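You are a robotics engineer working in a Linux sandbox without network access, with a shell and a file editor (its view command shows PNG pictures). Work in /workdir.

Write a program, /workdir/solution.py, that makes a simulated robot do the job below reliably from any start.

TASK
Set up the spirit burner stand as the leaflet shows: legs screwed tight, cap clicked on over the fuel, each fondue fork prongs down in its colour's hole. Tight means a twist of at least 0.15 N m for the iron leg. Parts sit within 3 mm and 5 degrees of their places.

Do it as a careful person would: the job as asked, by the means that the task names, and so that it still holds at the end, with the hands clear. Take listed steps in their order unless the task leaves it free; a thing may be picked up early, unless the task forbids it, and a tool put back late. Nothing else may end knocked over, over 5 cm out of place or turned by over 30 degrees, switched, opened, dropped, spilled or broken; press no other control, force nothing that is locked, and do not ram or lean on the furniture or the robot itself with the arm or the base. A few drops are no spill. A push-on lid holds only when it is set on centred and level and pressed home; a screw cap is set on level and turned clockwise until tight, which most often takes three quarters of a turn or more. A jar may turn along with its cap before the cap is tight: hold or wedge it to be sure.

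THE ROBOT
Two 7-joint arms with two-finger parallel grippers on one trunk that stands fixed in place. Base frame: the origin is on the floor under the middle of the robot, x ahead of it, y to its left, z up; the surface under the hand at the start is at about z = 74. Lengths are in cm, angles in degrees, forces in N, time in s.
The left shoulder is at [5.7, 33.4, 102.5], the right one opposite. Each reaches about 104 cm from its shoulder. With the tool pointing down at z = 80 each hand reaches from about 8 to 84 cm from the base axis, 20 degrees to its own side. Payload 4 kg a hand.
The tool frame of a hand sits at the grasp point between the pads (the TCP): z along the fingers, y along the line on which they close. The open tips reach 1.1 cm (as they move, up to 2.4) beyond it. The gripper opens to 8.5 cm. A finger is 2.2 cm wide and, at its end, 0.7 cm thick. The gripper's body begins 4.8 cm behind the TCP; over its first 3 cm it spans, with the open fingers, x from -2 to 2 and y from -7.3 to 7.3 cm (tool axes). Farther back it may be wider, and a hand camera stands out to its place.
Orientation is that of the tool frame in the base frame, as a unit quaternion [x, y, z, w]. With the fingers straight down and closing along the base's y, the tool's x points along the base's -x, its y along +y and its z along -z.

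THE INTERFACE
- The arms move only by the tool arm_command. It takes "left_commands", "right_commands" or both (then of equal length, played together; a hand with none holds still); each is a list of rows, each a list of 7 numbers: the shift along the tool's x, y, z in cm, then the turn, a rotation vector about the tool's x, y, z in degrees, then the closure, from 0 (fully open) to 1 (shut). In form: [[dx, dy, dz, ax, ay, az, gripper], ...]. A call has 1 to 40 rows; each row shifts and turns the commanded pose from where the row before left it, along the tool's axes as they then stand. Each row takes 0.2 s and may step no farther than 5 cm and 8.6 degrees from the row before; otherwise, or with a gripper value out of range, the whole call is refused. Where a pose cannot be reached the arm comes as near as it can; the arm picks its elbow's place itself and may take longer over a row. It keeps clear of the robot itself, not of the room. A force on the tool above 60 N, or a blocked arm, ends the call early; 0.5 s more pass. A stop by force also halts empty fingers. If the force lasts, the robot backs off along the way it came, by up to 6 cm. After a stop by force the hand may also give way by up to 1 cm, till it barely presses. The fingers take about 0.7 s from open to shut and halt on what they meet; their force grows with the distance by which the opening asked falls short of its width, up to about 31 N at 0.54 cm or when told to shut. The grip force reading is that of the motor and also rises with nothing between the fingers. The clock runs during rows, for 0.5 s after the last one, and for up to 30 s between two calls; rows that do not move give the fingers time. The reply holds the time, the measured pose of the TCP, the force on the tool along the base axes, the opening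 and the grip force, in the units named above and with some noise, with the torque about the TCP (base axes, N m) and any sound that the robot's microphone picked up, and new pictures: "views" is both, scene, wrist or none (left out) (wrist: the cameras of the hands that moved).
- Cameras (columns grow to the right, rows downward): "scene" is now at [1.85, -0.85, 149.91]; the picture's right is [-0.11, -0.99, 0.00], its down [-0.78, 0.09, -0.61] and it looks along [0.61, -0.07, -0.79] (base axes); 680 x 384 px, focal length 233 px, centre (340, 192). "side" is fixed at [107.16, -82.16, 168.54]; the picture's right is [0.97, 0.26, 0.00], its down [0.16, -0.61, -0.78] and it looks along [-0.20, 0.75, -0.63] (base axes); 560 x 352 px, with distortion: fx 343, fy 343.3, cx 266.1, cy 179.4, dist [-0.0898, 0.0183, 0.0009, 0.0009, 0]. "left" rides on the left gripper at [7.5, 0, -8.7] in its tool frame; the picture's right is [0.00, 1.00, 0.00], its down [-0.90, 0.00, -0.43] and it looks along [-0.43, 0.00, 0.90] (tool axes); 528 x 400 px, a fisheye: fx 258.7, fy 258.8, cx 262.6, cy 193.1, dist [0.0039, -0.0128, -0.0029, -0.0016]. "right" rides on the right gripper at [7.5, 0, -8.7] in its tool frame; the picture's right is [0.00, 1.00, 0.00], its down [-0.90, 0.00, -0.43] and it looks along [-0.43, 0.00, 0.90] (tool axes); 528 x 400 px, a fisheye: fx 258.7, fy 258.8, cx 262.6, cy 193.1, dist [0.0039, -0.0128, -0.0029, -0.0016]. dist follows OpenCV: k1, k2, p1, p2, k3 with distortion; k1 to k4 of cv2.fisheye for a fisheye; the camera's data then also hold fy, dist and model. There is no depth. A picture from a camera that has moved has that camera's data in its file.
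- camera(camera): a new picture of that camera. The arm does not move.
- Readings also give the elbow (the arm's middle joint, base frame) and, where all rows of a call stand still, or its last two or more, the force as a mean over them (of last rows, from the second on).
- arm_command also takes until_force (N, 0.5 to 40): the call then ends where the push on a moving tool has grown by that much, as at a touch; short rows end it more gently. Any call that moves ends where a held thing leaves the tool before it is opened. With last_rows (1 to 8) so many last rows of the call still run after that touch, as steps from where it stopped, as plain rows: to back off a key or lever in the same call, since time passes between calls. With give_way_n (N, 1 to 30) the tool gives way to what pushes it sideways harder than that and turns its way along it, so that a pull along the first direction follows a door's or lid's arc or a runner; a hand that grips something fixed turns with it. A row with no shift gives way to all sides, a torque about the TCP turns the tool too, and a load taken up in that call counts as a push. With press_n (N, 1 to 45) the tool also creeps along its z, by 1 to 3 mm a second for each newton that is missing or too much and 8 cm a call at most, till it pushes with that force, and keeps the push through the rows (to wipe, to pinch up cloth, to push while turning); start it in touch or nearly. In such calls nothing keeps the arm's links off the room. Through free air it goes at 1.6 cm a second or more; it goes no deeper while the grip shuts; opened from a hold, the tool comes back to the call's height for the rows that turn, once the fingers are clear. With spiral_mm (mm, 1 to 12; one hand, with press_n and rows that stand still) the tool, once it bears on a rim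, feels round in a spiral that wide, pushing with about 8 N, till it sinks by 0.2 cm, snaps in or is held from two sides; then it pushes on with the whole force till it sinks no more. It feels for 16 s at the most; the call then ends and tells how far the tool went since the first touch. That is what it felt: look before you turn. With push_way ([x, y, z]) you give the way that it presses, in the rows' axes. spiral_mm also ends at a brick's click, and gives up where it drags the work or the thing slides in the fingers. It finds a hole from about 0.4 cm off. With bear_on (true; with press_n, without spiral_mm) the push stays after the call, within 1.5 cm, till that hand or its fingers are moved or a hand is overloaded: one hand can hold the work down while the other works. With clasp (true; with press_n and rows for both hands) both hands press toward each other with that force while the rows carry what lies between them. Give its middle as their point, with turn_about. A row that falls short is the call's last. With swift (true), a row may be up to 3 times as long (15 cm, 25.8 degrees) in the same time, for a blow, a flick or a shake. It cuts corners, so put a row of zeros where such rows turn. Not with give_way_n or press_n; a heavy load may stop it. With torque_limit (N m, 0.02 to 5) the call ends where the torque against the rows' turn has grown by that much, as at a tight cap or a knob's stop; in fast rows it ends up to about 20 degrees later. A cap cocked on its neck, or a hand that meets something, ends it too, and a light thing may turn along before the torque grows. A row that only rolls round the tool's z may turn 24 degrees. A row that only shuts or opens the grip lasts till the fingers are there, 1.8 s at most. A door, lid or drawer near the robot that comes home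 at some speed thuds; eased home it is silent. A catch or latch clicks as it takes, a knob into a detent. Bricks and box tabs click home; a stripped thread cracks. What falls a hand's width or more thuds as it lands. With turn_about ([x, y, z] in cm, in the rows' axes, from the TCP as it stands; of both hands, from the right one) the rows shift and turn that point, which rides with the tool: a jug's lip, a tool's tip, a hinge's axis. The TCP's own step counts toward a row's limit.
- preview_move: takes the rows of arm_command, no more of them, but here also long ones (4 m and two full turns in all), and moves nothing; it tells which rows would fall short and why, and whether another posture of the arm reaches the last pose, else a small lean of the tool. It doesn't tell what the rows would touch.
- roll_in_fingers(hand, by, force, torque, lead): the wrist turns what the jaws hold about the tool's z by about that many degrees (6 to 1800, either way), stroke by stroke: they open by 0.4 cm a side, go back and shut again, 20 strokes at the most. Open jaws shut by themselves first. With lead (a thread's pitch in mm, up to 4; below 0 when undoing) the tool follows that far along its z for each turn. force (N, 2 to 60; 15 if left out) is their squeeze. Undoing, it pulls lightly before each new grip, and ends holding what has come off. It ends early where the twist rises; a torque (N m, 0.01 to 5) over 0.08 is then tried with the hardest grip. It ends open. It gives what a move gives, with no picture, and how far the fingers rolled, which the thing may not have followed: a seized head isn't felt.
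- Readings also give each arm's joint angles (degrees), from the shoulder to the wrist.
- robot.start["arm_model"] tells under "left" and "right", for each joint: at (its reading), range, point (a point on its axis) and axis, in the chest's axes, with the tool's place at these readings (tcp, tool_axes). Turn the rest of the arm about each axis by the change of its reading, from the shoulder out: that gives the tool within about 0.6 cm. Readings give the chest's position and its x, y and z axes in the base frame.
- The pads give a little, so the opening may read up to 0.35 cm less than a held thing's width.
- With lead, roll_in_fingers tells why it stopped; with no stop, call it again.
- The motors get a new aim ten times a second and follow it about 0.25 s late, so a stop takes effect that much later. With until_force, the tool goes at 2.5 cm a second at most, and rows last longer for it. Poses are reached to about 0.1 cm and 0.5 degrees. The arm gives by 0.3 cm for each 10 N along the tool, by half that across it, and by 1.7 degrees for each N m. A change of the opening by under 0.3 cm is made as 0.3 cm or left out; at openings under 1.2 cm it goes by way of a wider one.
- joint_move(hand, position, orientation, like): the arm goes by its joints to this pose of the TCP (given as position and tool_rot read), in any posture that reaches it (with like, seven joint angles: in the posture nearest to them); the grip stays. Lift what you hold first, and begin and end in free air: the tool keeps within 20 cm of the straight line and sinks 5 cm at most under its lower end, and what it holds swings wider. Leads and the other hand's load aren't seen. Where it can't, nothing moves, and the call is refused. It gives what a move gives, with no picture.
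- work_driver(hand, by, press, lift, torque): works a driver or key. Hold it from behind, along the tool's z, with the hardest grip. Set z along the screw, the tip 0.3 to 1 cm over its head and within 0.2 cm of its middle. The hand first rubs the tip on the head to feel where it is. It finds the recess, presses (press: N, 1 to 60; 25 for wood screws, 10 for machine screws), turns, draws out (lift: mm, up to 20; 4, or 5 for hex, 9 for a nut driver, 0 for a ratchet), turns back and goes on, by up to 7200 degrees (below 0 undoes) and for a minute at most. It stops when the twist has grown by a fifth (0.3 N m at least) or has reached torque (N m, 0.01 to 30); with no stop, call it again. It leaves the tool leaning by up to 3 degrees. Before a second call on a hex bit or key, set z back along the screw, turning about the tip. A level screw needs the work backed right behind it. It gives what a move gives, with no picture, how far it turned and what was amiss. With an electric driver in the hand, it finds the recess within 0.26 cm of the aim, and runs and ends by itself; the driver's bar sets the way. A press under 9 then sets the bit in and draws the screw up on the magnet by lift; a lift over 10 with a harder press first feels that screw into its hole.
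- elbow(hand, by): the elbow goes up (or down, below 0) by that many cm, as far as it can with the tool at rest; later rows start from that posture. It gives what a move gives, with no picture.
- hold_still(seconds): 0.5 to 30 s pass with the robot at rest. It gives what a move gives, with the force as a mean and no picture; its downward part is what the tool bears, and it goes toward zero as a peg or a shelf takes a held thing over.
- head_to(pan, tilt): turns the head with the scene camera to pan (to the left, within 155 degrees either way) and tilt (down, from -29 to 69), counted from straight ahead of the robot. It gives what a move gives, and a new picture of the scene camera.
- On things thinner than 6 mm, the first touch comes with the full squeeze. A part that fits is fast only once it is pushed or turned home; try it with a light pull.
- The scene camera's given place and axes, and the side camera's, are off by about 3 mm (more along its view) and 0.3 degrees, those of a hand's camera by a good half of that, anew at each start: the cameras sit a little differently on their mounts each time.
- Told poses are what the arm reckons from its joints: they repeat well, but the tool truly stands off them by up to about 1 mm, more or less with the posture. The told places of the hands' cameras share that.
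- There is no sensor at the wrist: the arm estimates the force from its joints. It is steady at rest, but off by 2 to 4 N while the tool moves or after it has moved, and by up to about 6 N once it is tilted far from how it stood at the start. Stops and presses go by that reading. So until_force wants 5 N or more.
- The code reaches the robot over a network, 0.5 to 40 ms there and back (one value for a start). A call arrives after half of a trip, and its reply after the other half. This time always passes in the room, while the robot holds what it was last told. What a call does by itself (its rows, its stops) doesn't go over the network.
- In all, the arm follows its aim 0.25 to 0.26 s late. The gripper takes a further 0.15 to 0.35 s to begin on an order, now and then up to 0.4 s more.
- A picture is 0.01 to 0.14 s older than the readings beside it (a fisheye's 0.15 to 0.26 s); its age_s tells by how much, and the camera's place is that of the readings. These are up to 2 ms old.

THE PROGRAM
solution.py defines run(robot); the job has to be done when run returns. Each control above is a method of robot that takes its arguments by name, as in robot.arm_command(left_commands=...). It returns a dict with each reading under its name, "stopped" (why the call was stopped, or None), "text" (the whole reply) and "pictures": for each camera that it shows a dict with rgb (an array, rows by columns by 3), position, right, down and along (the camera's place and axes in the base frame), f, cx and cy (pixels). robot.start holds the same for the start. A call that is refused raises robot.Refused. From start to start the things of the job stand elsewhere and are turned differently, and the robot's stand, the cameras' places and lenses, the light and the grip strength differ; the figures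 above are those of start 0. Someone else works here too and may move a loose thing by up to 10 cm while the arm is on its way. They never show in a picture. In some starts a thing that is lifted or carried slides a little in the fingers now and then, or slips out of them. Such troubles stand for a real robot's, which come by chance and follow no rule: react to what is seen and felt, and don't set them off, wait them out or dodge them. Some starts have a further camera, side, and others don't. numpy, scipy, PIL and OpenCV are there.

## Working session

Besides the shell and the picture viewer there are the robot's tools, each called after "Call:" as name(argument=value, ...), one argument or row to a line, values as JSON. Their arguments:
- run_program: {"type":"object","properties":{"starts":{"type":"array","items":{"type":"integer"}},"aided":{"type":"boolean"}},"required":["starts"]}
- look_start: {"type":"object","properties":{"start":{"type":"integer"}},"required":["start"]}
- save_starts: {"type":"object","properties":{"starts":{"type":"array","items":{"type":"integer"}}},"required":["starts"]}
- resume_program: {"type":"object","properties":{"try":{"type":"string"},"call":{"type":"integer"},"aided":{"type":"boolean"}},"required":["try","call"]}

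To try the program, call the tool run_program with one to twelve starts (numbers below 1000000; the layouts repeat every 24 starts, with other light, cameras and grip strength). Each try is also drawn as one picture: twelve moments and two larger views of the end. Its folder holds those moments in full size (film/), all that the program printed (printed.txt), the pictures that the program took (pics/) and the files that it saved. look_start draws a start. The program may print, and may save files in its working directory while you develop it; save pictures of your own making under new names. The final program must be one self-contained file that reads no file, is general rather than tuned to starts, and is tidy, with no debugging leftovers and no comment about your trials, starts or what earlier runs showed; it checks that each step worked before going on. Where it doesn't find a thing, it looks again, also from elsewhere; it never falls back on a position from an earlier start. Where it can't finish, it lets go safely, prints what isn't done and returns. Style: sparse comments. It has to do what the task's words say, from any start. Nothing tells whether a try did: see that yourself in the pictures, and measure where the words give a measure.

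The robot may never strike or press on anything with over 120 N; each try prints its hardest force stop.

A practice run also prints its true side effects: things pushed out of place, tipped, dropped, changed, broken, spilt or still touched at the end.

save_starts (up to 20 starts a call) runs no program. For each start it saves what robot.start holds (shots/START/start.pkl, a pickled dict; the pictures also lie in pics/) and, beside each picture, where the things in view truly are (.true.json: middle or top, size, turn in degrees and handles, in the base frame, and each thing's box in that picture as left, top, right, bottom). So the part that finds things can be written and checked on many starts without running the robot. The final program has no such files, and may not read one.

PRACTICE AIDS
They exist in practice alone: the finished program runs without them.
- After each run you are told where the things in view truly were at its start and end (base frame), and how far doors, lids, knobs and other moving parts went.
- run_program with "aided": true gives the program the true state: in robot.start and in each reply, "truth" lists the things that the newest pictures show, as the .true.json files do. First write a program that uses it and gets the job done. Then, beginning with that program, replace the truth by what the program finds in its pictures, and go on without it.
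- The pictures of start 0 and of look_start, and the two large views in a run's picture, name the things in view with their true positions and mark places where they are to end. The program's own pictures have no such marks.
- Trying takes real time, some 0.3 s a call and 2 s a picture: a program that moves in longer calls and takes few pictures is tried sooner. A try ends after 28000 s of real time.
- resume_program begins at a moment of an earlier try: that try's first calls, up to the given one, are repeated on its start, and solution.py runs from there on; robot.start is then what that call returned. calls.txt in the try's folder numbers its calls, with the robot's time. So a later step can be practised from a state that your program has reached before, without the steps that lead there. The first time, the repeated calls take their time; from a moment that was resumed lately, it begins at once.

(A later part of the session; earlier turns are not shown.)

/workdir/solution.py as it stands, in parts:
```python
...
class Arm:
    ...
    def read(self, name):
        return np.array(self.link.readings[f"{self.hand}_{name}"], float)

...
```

```bash
cd /workdir && cat src/l_job.py; cat dev_log.py
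```

```text
class Step:
    """A part and its place on the anchor.

    It is lowered from rise, can first meet something at entry and is in when under leeway, all above that place.
    """

    def __init__(self, part, anchor, place, rise, entry, leeway, finish=None):
        self.part, self.anchor, self.place, self.finish = part, anchor, place, finish
        self.rise, self.entry, self.leeway = rise, entry, leeway
        self.finished = False

    @property
    def pose(self):
        return self.anchor.pose @ self.place

    def goal(self):
        poses = self.part.places(self.pose)
        # Seen along their row, the forks hide each other.
        hidden = [isinstance(self.part, Fork) and abs(wrap(pose.yaw - self.anchor.pose.yaw - 90, 180)) < 20
                  for pose in poses]
        return Goal(poses, self.rise, isinstance(self.part, Leg), 2.0 * np.array(hidden))

    def is_met(self, extra_height=0.0):
        """Whether the part, as last seen, is in its place."""
        part, off = self.part, self.pose.inverse() @ self.part.pose
        return (norm(off.p[:2]) < part.tolerance and -part.tolerance - 0.1 < off.p[2] < part.tolerance + extra_height
                and between(off.z, UP) < 10 and abs(wrap(off.yaw, part.symmetry)) < 4.5)


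class Job:
    def __init__(self, robot):
        self.link, self.world = Link(robot), World()
        self.arms = left, right = [Arm(hand, self.link, self.world) for hand in HANDS]
        left.other, right.other = right, left
        self.sight, self.chooser = Sight(self.world, self.arms), Chooser(self.world, self.arms)
        self.finder = Finder(self.link, self.world, self.arms, self.sight, self.chooser)
        self.handler = Handler(self.world, self.sight, self.chooser)
        world, board = self.world, self.world.board
        self.steps = [Step(world.cup, board, flat(2 * UP), 9, 0.7, 0.4),
                      Step(world.tin, world.cup, flat(0.4 * UP), 9, 2.0, 1.1),
                      Step(world.cap, world.cup, flat(1.4 * UP), 9, 1.8, 0.4, self.click),
                      *(Step(leg, board, flat(stud), 5.5, 0.8, 0.66, self.screw)
                        for leg, stud in zip(world.legs, Board.studs)),
                      Step(world.ring, board, flat(10.5 * UP), 4.5, 0.9, 0.45),
                      Step(world.pot, world.ring, flat(0.82 * UP), 4.5, 0.8, 0.4),
                      *(Step(fork, board, flat(Board.holes[fork.colour] - 5 * UP), 8, 5, 2.0, self.prop)
                        for fork in world.forks)]

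    def run(self):
        tasks = [("look over the table", self.begin),
                 *((f"fit the {step.part.name}", lambda step=step: self.fit(step)) for step in self.steps),
                 ("check the stand", self.review)]
        for number, (name, task) in enumerate(tasks):
            if not self.insist(task):
                print("Not done:", "; ".join(name for name, _ in tasks[number:]))
                break
        self.insist(self.stand_clear)

    def insist(self, task, attempts=14):
        for _ in range(attempts):
            try:
                task()
                return True
            except Exception as trouble:
                print(f"{self.link.readings['clock']:.0f} s: {trouble}")
                self.recover()
        return False

    def recover(self):
        for arm in self.arms:
            try:
                if arm.load and not arm.load.fast:
                    self.handler.put_aside(arm)
                elif not arm.is_parked:
                    arm.release(min(arm.opening + 1.5, 8.5))
                    arm.line(arm.pose.back(5), 1.5, until_force=12)
            except Exception as trouble:
                print(trouble)

    def stand_clear(self):
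        for arm in self.arms:
            arm.park()

    def begin(self):
        for arm in self.arms:
            if not arm.is_parked:
                arm.line(Pose(at_height(arm.pose.p, 107), arm.pose.R))
                arm.look()
        view = self.finder.head_view()
        for arm in self.arms:
            arm.look()
        self.sight.find_table(view)
        self.finder.find_leaflet()

    def fetch_board(self):
        """Slides the board nearer if a hand could not turn a leg on every stud."""
        world, chooser = self.world, self.chooser
        for _ in range(8):
            self.finder.find(world.board)
            if chooser.stretch(world.board.pose) < 72.2 or all(leg.home for leg in world.legs):
                return
            shift, in_the_way = chooser.board_shift()
            if not in_the_way:
                self.handler.drag(chooser.drag(shift))
                continue
            part = in_the_way[0]
            plan = chooser.staging(part, part.laid, False, keep_out=chooser.board_sweep(shift))
            if not plan:
                raise Failed(f"the {part.name} cannot be moved out of the board's way")
            self.handler.move(part, plan)
        raise Failed("the board does not come within reach")

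    def way_to(self, step):
        """A transfer that takes the part to its place, after moving it to where that can be done."""
        part, chooser = step.part, self.chooser
        for _ in range(7):
            self.finder.find(part)
            goal, is_fork = step.goal(), isinstance(part, Fork)
            lies = not is_fork and part.pose.z[2] < 0.7
            plan = None if lies else chooser.transfer(part, goal, True)
            if plan:
                return plan
            plan = chooser.staging(part, part.laid if is_fork else part.stood, lies, goal)
            plan = plan or lies and chooser.staging(part, part.laid, False)
            if plan:
                self.handler.move(part, plan)
            elif not self.make_room(part, step.pose.p):
                break
        part.sure = False
        raise Failed(f"no way is found to bring the {part.name} to its place")

    def make_room(self, part, place):
        """Moves away the loose part that is nearest to this one or to its place; tells whether it could."""
        def gap(points):
            return np.minimum(norm((points - part.centre)[..., :2]), norm((points - place)[..., :2])).min(-1) - 13

        loose = [other for other in self.world.known([part]) if isinstance(other, Part) and other.home is None]
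        for other in sorted(loose, key=lambda other: gap(other.pose @ other.skin)):
            plan = gap(other.pose @ other.skin) < 0 and self.chooser.staging(other, other.laid, False, keep_out=gap)
            if plan:
                self.handler.move(other, plan)
                return True
        return False

    def fit(self, step):
        part, world, handler = step.part, self.world, self.handler
        self.finder.refresh()
        self.fetch_board()
        if part is world.pot:
            step.place = flat(step.place.p, world.board.pose.yaw + 230 - world.ring.pose.yaw)
        part.hints += [step.pose] * step.finished
        self.finder.find(part)
        if (step.finished or not step.finish) and step.is_met():
            return self.fasten(step)
        step.finished, on_stud = False, isinstance(part, Leg) and step.is_met(step.leeway)
        plan = self.way_to(step)
        arm, step.place = plan.arm, step.anchor.pose.inverse() @ plan.goal
        if on_stud:
            handler.take(part, plan)
        else:
            handler.pick(part, plan)
            self.check_hold(arm.load)
            arm.travel(plan.above_goal, plan.way)
            self.link.sounds.clear()
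            self.insert(arm, step)
        if step.finish:
            step.finish(arm)
        step.finished = True
        handler.let_go(arm)
        if isinstance(part, Fork):
            self.straighten(step, plan)
        else:
            self.verify(step, arm.look())

    def check_hold(self, load):
        if isinstance(load.part, Leg) and load.slide > 1.1:
            raise Failed(f"the {load.part.name} has slid too far to be screwed in")

    def insert(self, arm, step):
        part, handler = step.part, self.handler
        for beyond in (0, 0, 0.2, -0.2):
            self.aim(arm, step)
            height = handler.lower(arm, step.pose + beyond * unit(np.cross(arm.pose.R[:, 1], UP)), step.entry)
            if -0.5 < height < step.leeway:
                return
            if 0 < height < step.entry + 0.5 and not isinstance(part, Fork):
                on_stud = handler.feel(arm) and isinstance(part, Leg)
                if part.pose.p[2] - step.pose.p[2] < step.leeway + 0.25 * on_stud:
                    return
            arm.line(arm.pose + (step.pose.p[2] + step.rise - part.pose.p[2]) * UP)
        raise Failed(f"the {part.name} does not go into its place")

    def aim(self, arm, step):
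        """Measures the held part and its place, from above it and again from close over it."""
        world, part, anchor, views = self.world, step.part, step.anchor, []
        for height in (None, step.entry + 1.0):
            if height is not None:
                self.handler.bring_to(arm, step.pose + height * UP)
            view = arm.look()
            self.handler.check_load(arm, view)
            self.check_hold(arm.load)
            for solid in part.solids:
                view.hide(part.pose @ solid.skin())
            views.append(view)
            if not self.follow_board(views, [part]):
                world.board.sure = False
                if not self.sight.locate(world.board, view):
                    raise Failed("the board is not where it was")
                views = [view]
            if anchor is not world.board:
                expected = world.board.pose @ anchor.home
                fit = self.sight.fit(anchor, views, expected, [0.06, 0.06, 0, 0, 0, 0], (2.5, 2), skip=[part])
                anchor.pose = fit.pose if fit.score > 0.5 else anchor.pose

    def follow_board(self, views, skip=()):
        """Corrects the board's pose, which should not have changed much; false if it is plainly not there."""
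        board = self.world.board
        fit = self.sight.fit(board, views, board.pose, [0.3, 0.3, 0, 0, 0, 1], (10, *NARROW), skip=skip)
        if fit.score > 0.5:
            self.world.put(board, fit.pose)
        return fit.score > 0.5 or fit.count < 40

    def fasten(self, step):
        """From now on the part goes along with the board."""
        part = step.part
        part.pose = part.pose if isinstance(part, (Pot, Fork)) else step.pose
        part.home = self.world.board.pose.inverse() @ part.pose

    def verify(self, step, view=None):
        """Checks by sight that the part has stayed in its place; returns the view that shows it."""
        part, used = step.part, []
        for _ in range(4):
            part.pose, part.home = step.pose, None
            if view is None:
                arm, joints = self.chooser.viewpoint(part, used)
                if arm is None:
                    break
                view = self.finder.view_from(arm, joints)
            if self.follow_board([view]):
                part.pose = step.pose
                if self.sight.locate(part, view, 0) and step.is_met():
                    self.fasten(step)
                    return view
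            used.append(view.pose.p)
            view = None
        part.sure = self.world.board.sure = False
        raise Failed(f"the {part.name} is not seen in its place")

    def review(self):
        """Looks again at the parts that stand loose, and refits any that has left its place."""
        view = None
        for step in self.steps:
            if step.part.home is None:
                view = self.fit(step)
            elif isinstance(step.part, (Pot, Fork)):
                view = self.verify(step, view)

    def click(self, arm):
        for force in (32, 42):
            if "snap" not in " ".join(self.link.sounds):
                arm.rows(np.zeros((8, 6)), press_n=force)
        if "snap" not in " ".join(self.link.sounds):
            raise Failed("the cap does not click")
        arm.line(arm.pose + 0.05 * UP)

    def screw(self, arm):
        """Turns the leg till it is tight; between bouts the fingers go back to the middle of its collar."""
        arm.load.fast, height = True, self.world.board.pose.p[2] + Board.studs[0, 2] + Leg.collar + 1.5
        for bout in range(5):
            text = arm.call("roll_in_fingers", hand=arm.hand, by=1800, force=25, torque=0.22, lead=0.8)["text"]
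            slip = re.search(r"at about ([\d.]+) N m", text)
            if "rose to the torque" in text or bout > 1 and slip and float(slip[1]) > 0.165:
                return
            if abs(arm.pose.p[2] - height) > 0.4:
                arm.grip(Leg.width + 0.8)
                arm.line(Pose(at_height(arm.pose.p, height), arm.pose.R), 0.5, until_force=9)
        raise Failed("the leg does not get tight")

    def prop(self, arm):
        """Brings the fork's points to the side of the hole on which it leans, so that it stays upright."""
        fork = arm.load.part.pose
        for aside, up in ((0, 0.4), (0.72, 0.4), (0.72, 0.05)):
            self.handler.bring_to(arm, fork @ Pose([aside, 0, up]))

    def straighten(self, step, plan):
        """Measures the fork's lean and, while that is too much, takes it by its handle and props it anew."""
        arm, fork, handler = plan.arm, step.part, self.handler
        for last in (False, False, False, True):
            self.verify(step)
            (costs,), (joints,) = self.chooser.picks(arm, fork, [fork.pose], plan.hold)
            if between(fork.pose.z, UP) < 4.3 or np.isinf(costs.min()) or last:
                return
            plan.grip, plan.above_part = plan.hold.grips[np.argmin(costs)], joints[np.argmin(costs)]
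            handler.take(fork, plan)
            handler.lower(arm, step.pose, 0.1)
            self.prop(arm)
            handler.let_go(arm)


import pickle, sys, time, traceback
np.set_printoptions(precision=2, suppress=True, linewidth=200)
LOG = open("log.txt", "w", buffering=1)
STATE = {}
def log(*a):
    print(f"[{STATE['link'].readings['clock']:.0f}s c{STATE.get('n', 0)}]", *a, file=LOG)
def wrap_method(cls, name, after=None, before=None):
    old = getattr(cls, name)
    def new(self, *a, **k):
        if before: before(self, *a, **k)
        r = old(self, *a, **k)
        if after: after(self, r, *a, **k)
        return r
    setattr(cls, name, new)
def _call(self, r, control, **k):
    STATE["n"] = STATE.get("n", 0) + 1
    if control == "camera": STATE["pic"] = STATE["n"]
    if r.get("heard"): log("  heard", r["heard"], control)
    if r["stopped"] and "until_force" not in k: log("  stopped", control, r["stopped"])
    if "spiral_mm" in k: log("  spiral", [l for l in r["text"].split("\n") if "touch" in l or "sank" in l or "stopped" in l])
    if control == "camera" and "truth" in r: STATE["truth"] = r["truth"]
    if r["stopped"] and "left the tool" in r["stopped"]: STATE["watch"] = [a.load.part.name for a in STATE["job"].arms if a.load]
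    if STATE.get("watch") and k.get("camera") == "scene" and "truth" in r:
        log("  LANDED", [(t["name"], t["centre"], t["tilt"]) for t in r["truth"] if STATE["watch"][0].split()[0 if "fork" in STATE["watch"][0] or "leg" in STATE["watch"][0] else -1] in t["name"]]); STATE["watch"] = None
    if control == "roll_in_fingers":
        log("  roll", r[k["hand"] + "_position"], [l for l in r["text"].split("\n") if not l.startswith(("left", "right", "chest", "head p", "clock", "truth"))][:6])
wrap_method(Link, "call", _call)
_swing = Arm.swing
def swing(self, q):
    try: return _swing(self, q)
    except Failed as e:
        log("  SWING", e, self.joints, q, self.pose.p, self.planner.pose(q).p); raise
Arm.swing = swing
def _fit(self, f, thing, views, pose, slack, reaches, frame=None, skip=()):
    if frame is not None and slack[3] != 3 or skip:
        log("    fit", thing.name, "hand" if frame is not None else "aim", f"{f.score:.2f}/{f.count}", f.pose @ thing.pivot - pose @ thing.pivot, f"{norm(pose.twist_to(f.pose)):.1f}deg")
        keep(thing, views[-1], f, "fit")
wrap_method(Sight, "fit", _fit)
KEEP = open("views.pkl", "wb")
def keep(thing, v, f, kind):
    pickle.dump(dict(n=STATE["pic"], name=thing.name, kind=kind, cam=(v.pose.p, v.pose.R), tool=(v.tool.p, v.tool.R), pose=(f.pose.p, f.pose.R),
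                     edges=thing.outline(f.pose.inverse() @ v.pose.p)[:, :3].astype(np.float32), found=None, score=f.score, truth=STATE.get("truth"), free=cv2.imencode(".png", v.free)[1],
                     png=cv2.imencode(".png", v.rgb.astype(np.uint8))[1] if STATE.get("kept") != STATE["pic"] else None,
                     lens=(v.focal, v.centre, v.lens), world={t.name: (t.pose.p, t.pose.R) for t in STATE["job"].world.known()}), KEEP)
    STATE["kept"] = STATE["pic"]; KEEP.flush()
for _n in ("leaning", "nearby"): wrap_method(Sight, _n, lambda s, r, *a: setattr(s, "last", r))
def _loc0(self, thing, view, reach=13): STATE["was"] = thing.pose
def _loc(self, ok, thing, view, reach=13):
    f = self.last
    log("  locate", thing.name, ok, f"{f.score:.2f}/{f.count}", "at", f.pose @ thing.pivot, "by", f.pose @ thing.pivot - STATE["was"] @ thing.pivot, f"{norm(STATE['was'].twist_to(f.pose)):.1f}deg")
    keep(thing, view, f, "locate")
wrap_method(Sight, "locate", _loc, _loc0)
wrap_method(Sight, "survey", lambda s, r, v, *a, **k: log("survey unsure:", [(t.name, (t.pose @ t.pivot)[:2].round().tolist()) for t in s.world.things if not t.sure and t.pose is not None and isinstance(t, (Part, Board))], "missing:", [t.name for t in s.world.things if t.pose is None]))
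wrap_method(Sight, "leaflet_in", lambda s, r, v: log("leaflet", round(r[0], 2), r[1].p[:2], round(r[1].yaw)))
wrap_method(Handler, "grasp", lambda s, r, part, plan: log("  grasped", plan.arm.opening), lambda s, part, plan: log("grasp", part.name, plan.arm.hand, f"cost {plan.cost:.1f} tilt {between((part.pose @ plan.grip).z, -UP):.0f}", "to", plan.goal.p))
wrap_method(Handler, "lower", lambda s, r, arm, pose, entry: log(f"  LOWERED {arm.load.part.name} {r:.2f}", "off", (arm.load.part.pose.p - pose.p)[:2], "F", arm.read("force")))
wrap_method(Job, "fasten", lambda s, r, step: log("DONE", step.part.name, step.part.home.p, f"{step.part.home.yaw:.1f} lean {between(step.part.home.z, UP):.1f}"))
def _print(*a):
    log("!!", *a); _p(*a)
    e = sys.exc_info()[1]
    if e is not None and not isinstance(e, Failed): log(traceback.format_exc()); _p("BUG", traceback.format_exc()[-500:])
_p, print_ = print, _print
def run(robot):
    if RESUME: robot.start.setdefault("arm_model", RESUME["model"])
    job = STATE["job"] = Job(robot); STATE["link"] = job.link
    job.steps = job.steps[:STEPS]
    globals()["print"] = lambda *a, **k: _p(*a, **k) if k else _print(*a)
    t = time.process_time()
    if RESUME:
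        for th in job.world.things:
            if th.name in RESUME["world"]: th.pose, th.sure = Pose(*map(np.array, RESUME["world"][th.name])), True
        done = RESUME["done"]
        for st in job.steps[:done]: st.part.home = job.world.board.pose.inverse() @ st.part.pose
        job.steps = job.steps[done:]
        STATE["n"] = 0; job.link.readings["arm_model"] = RESUME["model"]
    try: job.run()
    except Exception: print(traceback.format_exc()[-1200:])
    _p(f"end {job.link.readings['clock']:.0f} s, cpu {time.process_time() - t:.0f} s, calls {STATE['n']}")
```

```bash
cd /workdir && rm -rf /tmp/src_057 && cp -r src /tmp/src_057 && cat src/*.py > solution.py && python -c "import ast;ast.parse(open('solution.py').read())" && awk 'length>120' solution.py | wc -l && grep -n "open(\|pickle\|truth\|print(" solution.py; python -m pyflakes solution.py 2>&1 | head; wc solution.py; df -h /workdir | tail -1; du -sh runs
```

```text
0
2403:                print("Not done:", "; ".join(name for name, _ in tasks[number:]))
2413:                print(f"{self.link.readings['clock']:.0f} s: {trouble}")
2426:                print(trouble)
python3.13: No module named pyflakes
  2649  15694 130639 solution.py
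/dev/vda        252G   22G   60G  27% /
18G	runs
```

Call:
run_program(
  starts=[212,213,214,215,216,217,218,219,220,221,222,223],
)

```text
start 212: the program ran to its end; ended at 1772 s after 933 calls; force stops 0; side effects: none; picture: runs/057_start212/film.png
truly, at the start (base frame, cm): fondue board middle [53.6, -7.4, 77.5], turned -41.0 degrees; burner cup middle [73.7, -49.6, 75.2], turned -74.0 degrees; fuel tin middle [71.9, -42.0, 75.4], turned 114.0 degrees; pot ring middle [61.5, 35.0, 74.7], turned -112.0 degrees; small caquelon middle [85.5, 29.9, 77.4], turned 86.0 degrees; red dipping fork middle [55.1, -29.1, 76.1], turned -89.0 degrees; yellow dipping fork middle [55.1, -33.3, 76.1], turned -89.0 degrees; green dipping fork middle [55.2, -37.5, 76.1], turned -89.0 degrees; blue dipping fork middle [55.2, -41.7, 76.1], turned -89.0 degrees; iron leg middle [56.6, 17.3, 75.3], turned 142.0 degrees; iron leg middle [42.7, 20.1, 75.3], turned 105.0 degrees; iron leg middle [69.6, 19.7, 75.3], turned 162.0 degrees; burner cap middle [75.9, -31.6, 75.1], turned -129.0 degrees; fork rest middle [53.2, -35.4, 75.0], turned -89.0 degrees
truly, at the end (base frame, cm): fondue board middle [53.5, -7.4, 77.5], turned -41.0 degrees; burner cup middle [50.6, -5.0, 77.2], turned -22.0 degrees; fuel tin middle [50.5, -4.9, 77.8], turned 160.0 degrees; pot ring middle [50.6, -4.9, 85.3], turned -161.0 degrees; small caquelon middle [47.1, -5.4, 88.9], turned -171.0 degrees; red dipping fork middle [58.3, -19.0, 87.0], turned 94.0 degrees; yellow dipping fork middle [59.9, -16.8, 87.0], turned -10.0 degrees; green dipping fork middle [63.4, -13.2, 87.0], turned 49.0 degrees; blue dipping fork middle [65.9, -10.3, 87.0], turned 34.0 degrees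; iron leg middle [44.3, -3.7, 80.7], turned 69.0 degrees; iron leg middle [54.8, -0.1, 80.7], turned 81.0 degrees; iron leg middle [52.7, -11.0, 80.7], turned 90.0 degrees; burner cap middle [50.6, -5.0, 78.5], turned -92.0 degrees; fork rest middle [53.2, -35.4, 75.0], turned -89.0 degrees
1592 s: the blue fork slipped out of the fingers

start 213: the program ran to its end; ended at 1569 s after 834 calls; force stops 0; side effects: none; picture: runs/057_start213/film.png
truly, at the start (base frame, cm): fondue board middle [54.8, -5.7, 77.5], turned 172.0 degrees; burner cup middle [81.1, -11.9, 75.2], turned 136.0 degrees; fuel tin middle [83.7, -32.5, 75.4], turned -163.0 degrees; pot ring middle [54.0, 41.5, 74.7], turned -31.0 degrees; small caquelon middle [83.2, 36.3, 77.4], turned -102.0 degrees; red dipping fork middle [68.2, -22.9, 76.1], turned -90.0 degrees; yellow dipping fork middle [68.2, -27.1, 76.1], turned -90.0 degrees; green dipping fork middle [68.2, -31.3, 76.1], turned -90.0 degrees; blue dipping fork middle [68.2, -35.5, 76.1], turned -90.0 degrees; iron leg middle [62.0, 17.1, 75.3], turned 161.0 degrees; iron leg middle [44.9, 16.7, 75.3], turned 170.0 degrees; iron leg middle [75.2, 14.3, 75.3], turned -107.0 degrees; burner cap middle [60.3, -46.5, 75.1], turned -41.0 degrees; fork rest middle [66.2, -29.2, 75.0], turned -90.0 degrees
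truly, at the end (base frame, cm): fondue board middle [54.7, -5.6, 77.5], turned 172.0 degrees; burner cup middle [58.4, -6.2, 77.2], turned -125.0 degrees; fuel tin middle [58.4, -6.2, 77.8], turned -165.0 degrees; pot ring middle [58.4, -6.1, 85.3], turned 53.0 degrees; small caquelon middle [61.1, -3.8, 88.9], turned 42.0 degrees; red dipping fork middle [45.4, 2.2, 87.0], turned 126.0 degrees; yellow dipping fork middle [44.2, -1.6, 87.0], turned -69.0 degrees; green dipping fork middle [44.4, -5.9, 87.0], turned 111.0 degrees; blue dipping fork middle [43.0, -9.4, 87.0], turned -158.0 degrees; iron leg middle [53.4, -2.2, 80.7], turned 174.0 degrees; iron leg middle [57.5, -12.5, 80.7], turned 135.0 degrees; iron leg middle [64.3, -3.7, 80.7], turned 130.0 degrees; burner cap middle [58.4, -6.2, 78.5], turned -7.0 degrees
162 s: the fuel tin has moved
1287 s: the yellow fork slipped out of the fingers

start 214: the program ran to its end; ended at 1508 s after 767 calls; force stops 0; side effects: none; picture: runs/057_start214/film.png
truly, at the start (base frame, cm): fondue board middle [59.9, 4.0, 77.5], turned 89.0 degrees; burner cup middle [76.8, 17.6, 75.2], turned -137.0 degrees; fuel tin middle [76.6, -3.9, 75.4], turned 41.0 degrees; pot ring middle [61.4, 38.8, 74.7], turned -86.0 degrees; small caquelon middle [85.4, 44.6, 77.4], turned 123.0 degrees; red dipping fork middle [54.3, -19.4, 76.1], turned -112.0 degrees; yellow dipping fork middle [52.7, -23.3, 76.1], turned -112.0 degrees; green dipping fork middle [51.1, -27.1, 76.1], turned -112.0 degrees; blue dipping fork middle [49.5, -31.0, 76.1], turned -112.0 degrees; iron leg middle [38.0, 19.5, 75.3], turned -150.0 degrees; iron leg middle [65.4, 24.0, 75.3], turned 173.0 degrees; iron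 leg middle [42.3, 7.9, 75.3], turned 116.0 degrees; burner cap middle [75.4, -38.4, 75.1], turned -9.0 degrees; fork rest middle [50.0, -24.4, 75.0], turned -112.0 degrees
truly, at the end (base frame, cm): fondue board middle [59.9, 4.1, 77.5], turned 89.0 degrees; burner cup middle [59.9, 0.4, 77.2], turned -153.0 degrees; fuel tin middle [60.0, 0.4, 77.8], turned 99.0 degrees; pot ring middle [59.9, 0.3, 85.3], turned -151.0 degrees; small caquelon middle [62.5, -2.0, 88.9], turned -41.0 degrees; red dipping fork middle [66.6, 15.1, 87.0], turned 118.0 degrees; yellow dipping fork middle [62.5, 15.1, 87.0], turned 119.0 degrees; green dipping fork middle [58.5, 15.3, 87.0], turned 134.0 degrees; blue dipping fork middle [54.5, 15.3, 87.0], turned 135.0 degrees; iron leg middle [53.5, 0.4, 80.7], turned -116.0 degrees; iron leg middle [63.2, 5.9, 80.7], turned 126.0 degrees; iron leg middle [63.0, -5.2, 80.7], turned 167.0 degrees; burner cap middle [59.9, 0.4, 78.5], turned 32.0 degrees
535 s: the leg 2 slipped out of the fingers

start 215: the program ran to its end; ended at 1558 s after 836 calls; force stops 0; side effects: none; picture: runs/057_start215/film.png
truly, at the start (base frame, cm): fondue board middle [61.6, 0.1, 77.5], turned -93.0 degrees; burner cup middle [90.8, -27.5, 75.2], turned -111.0 degrees; fuel tin middle [78.9, 3.8, 75.4], turned -11.0 degrees; pot ring middle [54.9, 41.3, 74.7], turned 47.0 degrees; small caquelon middle [80.9, 43.4, 77.4], turned -50.0 degrees; red dipping fork middle [64.8, -20.8, 76.1], turned -84.0 degrees; yellow dipping fork middle [65.2, -24.9, 76.1], turned -84.0 degrees; green dipping fork middle [65.6, -29.1, 76.1], turned -84.0 degrees; blue dipping fork middle [66.0, -33.3, 76.1], turned -84.0 degrees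; iron leg middle [75.6, 19.5, 75.3], turned 86.0 degrees; iron leg middle [61.0, 25.3, 75.3], turned 159.0 degrees; iron leg middle [47.1, -1.3, 75.3], turned 98.0 degrees; burner cap middle [58.5, -43.6, 75.1], turned -58.0 degrees; fork rest middle [63.4, -27.2, 75.0], turned -84.0 degrees
truly, at the end (base frame, cm): fondue board middle [61.2, -0.1, 77.5], turned -92.0 degrees; burner cup middle [61.3, 3.7, 77.2], turned -15.0 degrees; fuel tin middle [61.3, 3.6, 77.8], turned 38.0 degrees; pot ring middle [61.3, 3.6, 85.3], turned -92.0 degrees; small caquelon middle [58.8, 6.0, 88.9], turned 138.0 degrees; red dipping fork middle [55.3, -10.4, 87.0], turned 118.0 degrees; yellow dipping fork middle [58.9, -11.6, 87.0], turned -18.0 degrees; green dipping fork middle [62.6, -11.7, 87.0], turned -18.0 degrees; blue dipping fork middle [66.7, -10.5, 87.0], turned -167.0 degrees; iron leg middle [58.3, 9.3, 80.7], turned 81.0 degrees; iron leg middle [67.7, 3.4, 80.7], turned 89.0 degrees; iron leg middle [57.9, -1.8, 80.7], turned 78.0 degrees; burner cap middle [61.3, 3.7, 78.5], turned -16.0 degrees
1115 s: the caquelon is not seen in its place

start 216: the program ran to its end; ended at 1638 s after 914 calls; force stops 0; side effects: none; picture: runs/057_start216/film.png
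truly, at the start (base frame, cm): fondue board middle [65.8, 8.7, 77.5], turned -96.0 degrees; burner cup middle [77.0, -15.5, 75.2], turned -16.0 degrees; fuel tin middle [90.0, -22.5, 75.4], turned 110.0 degrees; pot ring middle [46.1, 37.5, 74.7], turned -126.0 degrees; small caquelon middle [80.3, 46.0, 77.4], turned -80.0 degrees; red dipping fork middle [58.4, -13.8, 76.1], turned -99.0 degrees; yellow dipping fork middle [57.7, -17.9, 76.1], turned -99.0 degrees; green dipping fork middle [57.0, -22.1, 76.1], turned -99.0 degrees; blue dipping fork middle [56.4, -26.2, 76.1], turned -99.0 degrees; iron leg middle [39.8, 18.7, 75.3], turned 48.0 degrees; iron leg middle [51.1, 5.3, 75.3], turned -99.0 degrees; iron leg middle [83.4, 14.3, 75.3], turned 69.0 degrees; burner cap middle [71.7, -33.8, 75.1], turned 92.0 degrees; fork rest middle [55.4, -19.7, 75.0], turned -99.0 degrees
truly, at the end (base frame, cm): fondue board middle [64.8, 10.0, 77.5], turned -95.0 degrees; burner cup middle [65.1, 13.8, 77.2], turned 9.0 degrees; fuel tin middle [65.1, 13.8, 77.8], turned 155.0 degrees; pot ring middle [65.2, 13.7, 85.3], turned -95.0 degrees; small caquelon middle [62.8, 16.2, 88.9], turned 135.0 degrees; red dipping fork middle [58.4, 0.2, 87.0], turned 115.0 degrees; yellow dipping fork middle [61.6, -1.2, 87.0], turned -20.0 degrees; green dipping fork middle [65.8, -1.5, 87.0], turned -5.0 degrees; blue dipping fork middle [69.8, -1.8, 87.0], turned -5.0 degrees; iron leg middle [71.5, 13.2, 80.7], turned 71.0 degrees; iron leg middle [62.4, 19.5, 80.7], turned -146.0 degrees; iron leg middle [61.4, 8.5, 80.7], turned 88.0 degrees; burner cap middle [65.1, 13.8, 78.5], turned 140.0 degrees
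348 s: the burner cap has moved

start 217: the program ran to its end; ended at 1711 s after 933 calls; force stops 0; side effects: none; picture: runs/057_start217/film.png
truly, at the start (base frame, cm): fondue board middle [58.1, -3.5, 77.5], turned -175.0 degrees; burner cup middle [50.7, 19.5, 75.2], turned 121.0 degrees; fuel tin middle [51.6, 28.1, 75.4], turned -75.0 degrees; pot ring middle [71.3, -48.2, 74.7], turned 60.0 degrees; small caquelon middle [40.2, -45.2, 77.4], turned -90.0 degrees; red dipping fork middle [68.8, 16.6, 76.1], turned 88.0 degrees; yellow dipping fork middle [68.9, 20.8, 76.1], turned 88.0 degrees; green dipping fork middle [69.1, 25.0, 76.1], turned 88.0 degrees; blue dipping fork middle [69.3, 29.2, 76.1], turned 88.0 degrees; iron leg middle [80.1, -8.3, 75.3], turned -12.0 degrees; iron leg middle [73.1, -30.0, 75.3], turned -171.0 degrees; iron leg middle [54.1, -51.4, 75.3], turned -11.0 degrees; burner cap middle [39.9, 30.8, 75.1], turned 67.0 degrees; leaflet middle [31.1, -9.5, 87.3], turned 90.0 degrees
truly, at the end (base frame, cm): fondue board middle [58.0, -3.5, 77.5], turned -176.0 degrees; burner cup middle [61.8, -3.2, 77.2], turned 111.0 degrees; fuel tin middle [61.8, -3.2, 77.8], turned -84.0 degrees; pot ring middle [61.7, -3.1, 85.3], turned 64.0 degrees; small caquelon middle [63.9, -0.2, 88.9], turned 54.0 degrees; red dipping fork middle [46.6, 1.0, 87.0], turned -25.0 degrees; yellow dipping fork middle [47.6, -2.0, 87.0], turned 125.0 degrees; green dipping fork middle [47.7, -5.7, 87.0], turned 155.0 degrees; blue dipping fork middle [48.3, -10.0, 87.0], turned 125.0 degrees; iron leg middle [67.0, 0.4, 80.7], turned 91.0 degrees; iron leg middle [56.0, -0.4, 80.7], turned -68.0 degrees; iron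 leg middle [62.2, -9.6, 80.7], turned -69.0 degrees; burner cap middle [61.8, -3.2, 78.5], turned 56.0 degrees

start 218: the program ran to its end; ended at 1732 s after 972 calls; force stops 0; side effects: none; picture: runs/057_start218/film.png
truly, at the start (base frame, cm): fondue board middle [63.4, -2.4, 77.5], turned 91.0 degrees; burner cup middle [47.5, 2.5, 75.2], turned 8.0 degrees; fuel tin middle [44.1, 24.4, 75.4], turned -71.0 degrees; pot ring middle [76.3, -35.3, 74.7], turned 75.0 degrees; small caquelon middle [50.1, -42.6, 77.4], turned 84.0 degrees; red dipping fork middle [68.5, 18.2, 76.1], turned 73.0 degrees; yellow dipping fork middle [69.7, 22.2, 76.1], turned 73.0 degrees; green dipping fork middle [70.9, 26.2, 76.1], turned 73.0 degrees; blue dipping fork middle [72.2, 30.2, 76.1], turned 73.0 degrees; iron leg middle [78.1, -2.0, 75.3], turned -111.0 degrees; iron leg middle [82.0, -17.3, 75.3], turned -144.0 degrees; iron leg middle [69.1, -21.6, 75.3], turned 144.0 degrees; burner cap middle [57.2, 41.7, 75.1], turned -89.0 degrees; leaflet middle [32.6, -3.0, 87.3], turned 90.0 degrees; fork rest middle [72.2, 23.6, 75.0], turned 73.0 degrees
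truly, at the end (base frame, cm): fondue board middle [63.3, -2.4, 77.5], turned 91.0 degrees; burner cup middle [63.5, -6.2, 77.2], turned 24.0 degrees; fuel tin middle [63.5, -6.2, 77.8], turned -102.0 degrees; pot ring middle [63.4, -6.1, 85.3], turned 90.0 degrees; small caquelon middle [66.2, -8.5, 88.9], turned -39.0 degrees; red dipping fork middle [69.5, 7.7, 87.0], turned 15.0 degrees; yellow dipping fork middle [65.9, 8.7, 87.0], turned 121.0 degrees; green dipping fork middle [61.8, 8.6, 87.0], turned 120.0 degrees; blue dipping fork middle [57.6, 8.6, 87.0], turned 120.0 degrees; iron leg middle [57.0, -6.2, 80.7], turned -74.0 degrees; iron leg middle [66.6, -11.7, 80.7], turned -67.0 degrees; iron leg middle [66.5, -0.6, 80.7], turned 66.0 degrees; burner cap middle [63.5, -6.2, 78.5], turned -118.0 degrees
1614 s: the blue fork is not where it was

start 219: the program ran to its end; ended at 1505 s after 787 calls; force stops 0; side effects: none; picture: runs/057_start219/film.png
truly, at the start (base frame, cm): fondue board middle [56.3, 2.9, 77.5], turned 8.0 degrees; burner cup middle [78.4, -37.2, 75.2], turned 92.0 degrees; fuel tin middle [79.6, -16.5, 75.4], turned 102.0 degrees; pot ring middle [58.3, 41.0, 74.7], turned -94.0 degrees; small caquelon middle [81.6, 40.7, 77.4], turned -45.0 degrees; red dipping fork middle [53.4, -14.6, 76.1], turned -81.0 degrees; yellow dipping fork middle [54.0, -18.8, 76.1], turned -81.0 degrees; green dipping fork middle [54.7, -22.9, 76.1], turned -81.0 degrees; blue dipping fork middle [55.4, -27.1, 76.1], turned -81.0 degrees; iron leg middle [45.1, 19.1, 75.3], turned 104.0 degrees; iron leg middle [38.7, 22.7, 75.3], turned -70.0 degrees; iron leg middle [57.3, 21.3, 75.3], turned 48.0 degrees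; burner cap middle [58.7, -43.9, 75.1], turned -179.0 degrees; fork rest middle [52.4, -21.2, 75.0], turned -81.0 degrees
truly, at the end (base frame, cm): fondue board middle [56.2, 3.0, 77.5], turned 8.0 degrees; burner cup middle [52.5, 2.5, 77.2], turned 174.0 degrees; fuel tin middle [52.6, 2.5, 77.8], turned -167.0 degrees; pot ring middle [52.6, 2.5, 85.3], turned -112.0 degrees; small caquelon middle [50.7, -0.5, 88.9], turned -123.0 degrees; red dipping fork middle [68.3, -1.2, 87.0], turned 127.0 degrees; yellow dipping fork middle [67.7, 1.9, 87.0], turned 37.0 degrees; green dipping fork middle [67.0, 5.8, 87.0], turned 37.0 degrees; blue dipping fork middle [66.6, 9.9, 87.0], turned 37.0 degrees; iron leg middle [58.4, 0.0, 80.7], turned 160.0 degrees; iron leg middle [51.7, 8.8, 80.7], turned 45.0 degrees; iron leg middle [47.4, -1.4, 80.7], turned 74.0 degrees; burner cap middle [52.5, 2.5, 78.5], turned -141.0 degrees

start 220: the program ran to its end; ended at 1544 s after 828 calls; force stops 0; side effects: none; picture: runs/057_start220/film.png
truly, at the start (base frame, cm): fondue board middle [59.6, 3.6, 77.5], turned 99.0 degrees; burner cup middle [55.0, -43.0, 75.2], turned -16.0 degrees; fuel tin middle [76.5, -41.8, 75.4], turned -121.0 degrees; pot ring middle [42.6, 35.4, 74.7], turned -12.0 degrees; small caquelon middle [75.9, 34.2, 77.4], turned -88.0 degrees; red dipping fork middle [61.9, -17.4, 76.1], turned -83.0 degrees; yellow dipping fork middle [62.4, -21.6, 76.1], turned -83.0 degrees; green dipping fork middle [62.9, -25.8, 76.1], turned -83.0 degrees; blue dipping fork middle [63.4, -29.9, 76.1], turned -83.0 degrees; iron leg middle [31.8, 8.1, 75.3], turned 48.0 degrees; iron leg middle [57.6, 35.7, 75.3],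 turned -67.0 degrees; iron leg middle [76.9, 13.4, 75.3], turned 9.0 degrees; burner cap middle [82.5, -27.8, 75.1], turned 145.0 degrees; fork rest middle [60.6, -23.9, 75.0], turned -83.0 degrees
truly, at the end (base frame, cm): fondue board middle [59.4, 3.5, 77.5], turned 98.0 degrees; burner cup middle [60.0, -0.2, 77.2], turned 39.0 degrees; fuel tin middle [60.1, -0.2, 77.8], turned -70.0 degrees; pot ring middle [60.0, -0.1, 85.3], turned 98.0 degrees; small caquelon middle [63.1, -2.1, 88.9], turned -30.0 degrees; red dipping fork middle [64.4, 15.4, 87.0], turned 128.0 degrees; yellow dipping fork middle [60.4, 14.8, 87.0], turned 128.0 degrees; green dipping fork middle [56.6, 14.3, 87.0], turned 128.0 degrees; blue dipping fork middle [52.4, 13.8, 87.0], turned 143.0 degrees; iron leg middle [63.9, -5.2, 80.7], turned -124.0 degrees; iron leg middle [53.6, -1.1, 80.7], turned -8.0 degrees; iron leg middle [62.4, 5.7, 80.7], turned 156.0 degrees; burner cap middle [60.0, -0.2, 78.5], turned -146.0 degrees
319 s: the leg 1 slipped out of the fingers
1124 s: the caquelon has moved

start 221: the program ran to its end; ended at 1774 s after 1009 calls; force stops 0; side effects: none; picture: runs/057_start221/film.png
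truly, at the start (base frame, cm): fondue board middle [70.9, -5.9, 77.5], turned -89.0 degrees; burner cup middle [66.7, 36.8, 75.2], turned -133.0 degrees; fuel tin middle [79.5, 28.2, 75.4], turned -79.0 degrees; pot ring middle [78.7, -38.4, 74.7], turned -8.0 degrees; small caquelon middle [43.7, -42.2, 77.4], turned -139.0 degrees; red dipping fork middle [60.7, 13.1, 76.1], turned 92.0 degrees; yellow dipping fork middle [60.5, 17.3, 76.1], turned 92.0 degrees; green dipping fork middle [60.4, 21.5, 76.1], turned 92.0 degrees; blue dipping fork middle [60.2, 25.7, 76.1], turned 92.0 degrees; iron leg middle [85.9, 10.8, 75.3], turned 60.0 degrees; iron leg middle [52.5, 1.5, 75.3], turned 107.0 degrees; iron leg middle [54.0, -13.4, 75.3], turned -127.0 degrees; burner cap middle [52.7, 35.0, 75.1], turned -125.0 degrees; fork rest middle [62.4, 19.4, 75.0], turned 92.0 degrees; leaflet middle [36.1, -4.5, 87.3], turned 90.0 degrees
truly, at the end (base frame, cm): fondue board middle [62.9, -7.6, 77.5], turned -74.0 degrees; burner cup middle [61.9, -4.1, 77.2], turned -161.0 degrees; fuel tin middle [61.9, -4.0, 77.8], turned -121.0 degrees; pot ring middle [61.8, -4.1, 85.3], turned 47.0 degrees; small caquelon middle [58.7, -2.8, 88.9], turned 156.0 degrees; red dipping fork middle [60.6, -19.8, 87.0], turned 77.0 degrees; yellow dipping fork middle [64.0, -19.0, 87.0], turned 2.0 degrees; green dipping fork middle [67.8, -18.0, 87.0], turned 2.0 degrees; blue dipping fork middle [71.8, -16.8, 87.0], turned 17.0 degrees; iron leg middle [60.3, -10.2, 80.7], turned 78.0 degrees; iron leg middle [68.0, -2.2, 80.7], turned -69.0 degrees; iron leg middle [57.2, 0.4, 80.7], turned -28.0 degrees; burner cap middle [61.9, -4.1, 78.5], turned -150.0 degrees

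start 222: the program ran to its end; ended at 1702 s after 959 calls; force stops 0; side effects: none; picture: runs/057_start222/film.png
truly, at the start (base frame, cm): fondue board middle [69.5, -4.2, 77.5], turned 90.0 degrees; burner cup middle [52.5, -1.7, 75.2], turned -62.0 degrees; fuel tin middle [74.5, 36.6, 75.4], turned -50.0 degrees; pot ring middle [86.1, -39.8, 74.7], turned -18.0 degrees; small caquelon middle [47.9, -48.2, 77.4], turned -46.0 degrees; red dipping fork middle [65.3, 15.1, 76.1], turned 98.0 degrees; yellow dipping fork middle [64.7, 19.3, 76.1], turned 98.0 degrees; green dipping fork middle [64.1, 23.5, 76.1], turned 98.0 degrees; blue dipping fork middle [63.5, 27.6, 76.1], turned 98.0 degrees; iron leg middle [68.2, -24.0, 75.3], turned -55.0 degrees; iron leg middle [51.5, -13.0, 75.3], turned -127.0 degrees; iron leg middle [88.6, -13.3, 75.3], turned 115.0 degrees; burner cap middle [46.5, 30.6, 75.1], turned 141.0 degrees; leaflet middle [36.1, -4.5, 87.3], turned 90.0 degrees; fork rest middle [66.4, 21.7, 75.0], turned 98.0 degrees
truly, at the end (base frame, cm): fondue board middle [65.9, -10.3, 77.5], turned 87.0 degrees; burner cup middle [65.7, -14.0, 77.2], turned -80.0 degrees; fuel tin middle [65.7, -14.0, 77.8], turned -143.0 degrees; pot ring middle [65.7, -14.0, 85.3], turned 86.0 degrees; small caquelon middle [68.2, -16.4, 88.9], turned -43.0 degrees; red dipping fork middle [72.6, -0.6, 87.0], turned 11.0 degrees; yellow dipping fork middle [69.0, 0.6, 87.0], turned 116.0 degrees; green dipping fork middle [64.9, 0.8, 87.0], turned 117.0 degrees; blue dipping fork middle [61.0, 1.0, 87.0], turned 118.0 degrees; iron leg middle [68.6, -19.7, 80.7], turned -71.0 degrees; iron leg middle [59.3, -13.7, 80.7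], turned -105.0 degrees; iron leg middle [69.2, -8.7, 80.7], turned 90.0 degrees; burner cap middle [65.7, -14.0, 78.5], turned 56.0 degrees
1568 s: the blue fork slipped out of the fingers

start 223: the program ran to its end; ended at 1881 s after 1101 calls; force stops 0; side effects: none; picture: runs/057_start223/film.png
truly, at the start (base frame, cm): fondue board middle [81.9, -9.1, 77.5], turned -13.0 degrees; burner cup middle [52.9, 8.8, 75.2], turned -4.0 degrees; fuel tin middle [46.2, 12.6, 75.4], turned -13.0 degrees; pot ring middle [66.2, -48.0, 74.7], turned -4.0 degrees; small caquelon middle [47.8, -47.5, 77.4], turned 95.0 degrees; red dipping fork middle [68.9, 8.4, 76.1], turned 83.0 degrees; yellow dipping fork middle [69.4, 12.6, 76.1], turned 83.0 degrees; green dipping fork middle [69.9, 16.8, 76.1], turned 83.0 degrees; blue dipping fork middle [70.5, 20.9, 76.1], turned 83.0 degrees; iron leg middle [58.3, -10.3, 75.3], turned 113.0 degrees; iron leg middle [54.7, -22.5, 75.3], turned 38.0 degrees; iron leg middle [68.3, -32.5, 75.3], turned 13.0 degrees; burner cap middle [50.3, 21.8, 75.1], turned -122.0 degrees; leaflet middle [34.9, -13.4, 87.3], turned 86.0 degrees; fork rest middle [71.7, 14.4, 75.0], turned 83.0 degrees
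truly, at the end (base frame, cm): fondue board middle [69.2, -8.9, 77.5], turned -9.0 degrees; burner cup middle [65.6, -8.3, 77.2], turned -28.0 degrees; fuel tin middle [65.5, -8.3, 77.8], turned -35.0 degrees; pot ring middle [65.6, -8.3, 85.3], turned -9.0 degrees; small caquelon middle [62.8, -10.5, 88.9], turned -139.0 degrees; red dipping fork middle [79.6, -16.8, 87.0], turned 66.0 degrees; yellow dipping fork middle [79.8, -13.1, 87.0], turned 21.0 degrees; green dipping fork middle [80.4, -9.2, 87.0], turned 21.0 degrees; blue dipping fork middle [81.5, -5.0, 87.0], turned 67.0 degrees; iron leg middle [66.5, -2.0, 80.7], turned -6.0 degrees; iron leg middle [70.5, -12.4, 80.7], turned -97.0 degrees; iron leg middle [59.6, -10.7, 80.7], turned 54.0 degrees; burner cap middle [65.6, -8.3, 78.5], turned -146.0 degrees
139 s: the leg 1 slipped out of the fingers
476 s: the leg 1 slipped out of the fingers
```

View /workdir/runs/057_start223/film.png

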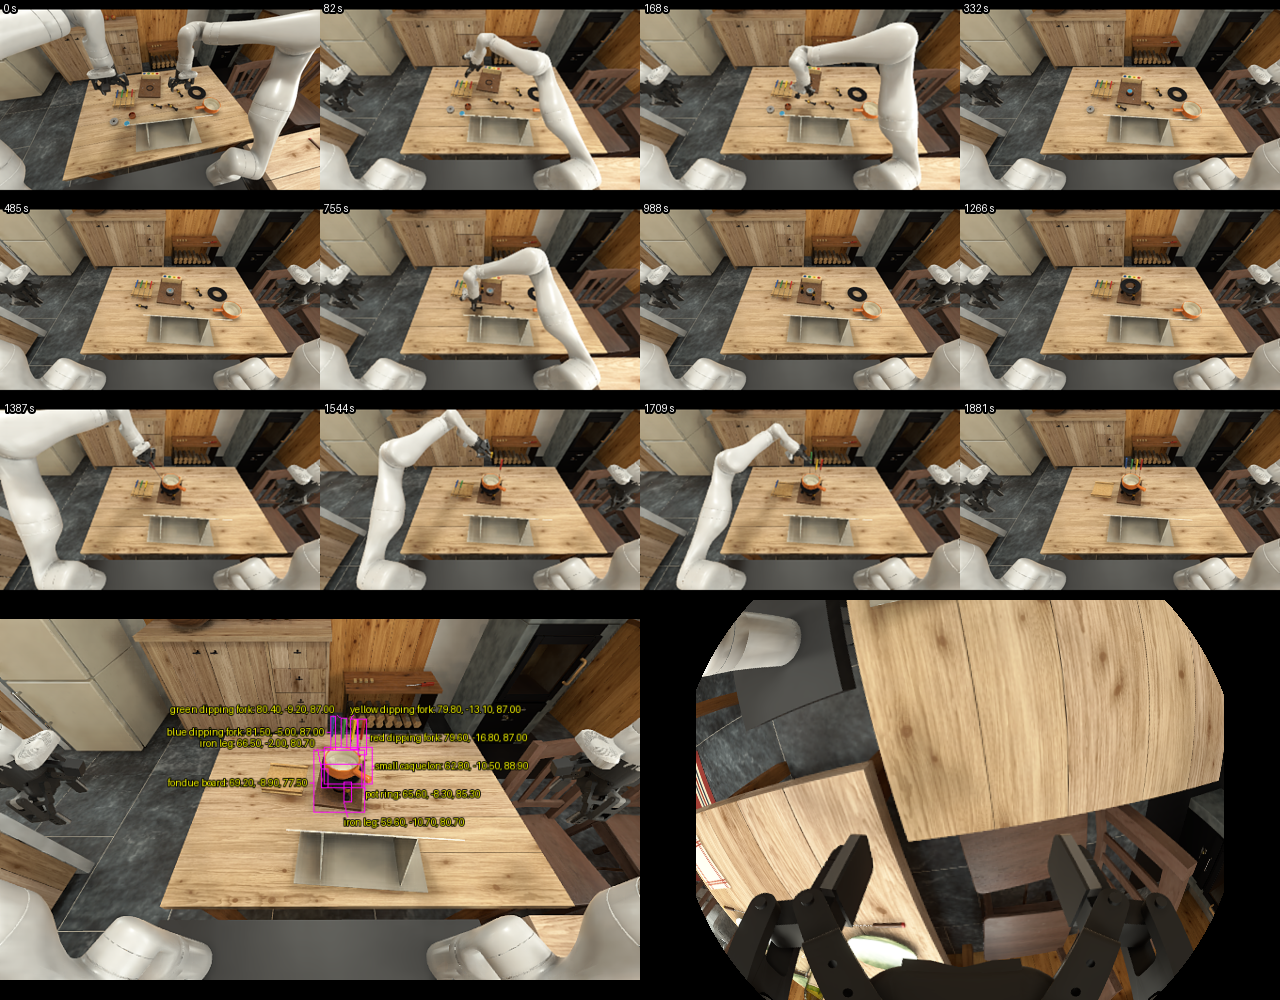

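```bash
cd /workdir && ls runs/057_start223 runs/057_start223/film && ls runs/057_start223/pics | wc -l && cat runs/057_start223/printed.txt && tail -3 runs/057_start223/calls.txt | cut -c1-200
```

```text
runs/057_start223:
calls.txt
film
film.png
pics
printed.txt
solution.py

runs/057_start223/film:
00_0s.png
01_82s.png
02_168s.png
03_332s.png
04_485s.png
05_755s.png
06_988s.png
07_1266s.png
08_1387s.png
09_1544s.png
10_1709s.png
11_1881s.png
430
139 s: the leg 1 slipped out of the fingers
476 s: the leg 1 slipped out of the fingers
1099 1873.6 s camera
1100 1877.9 s joint_move
1101 1880.8 s joint_move
```

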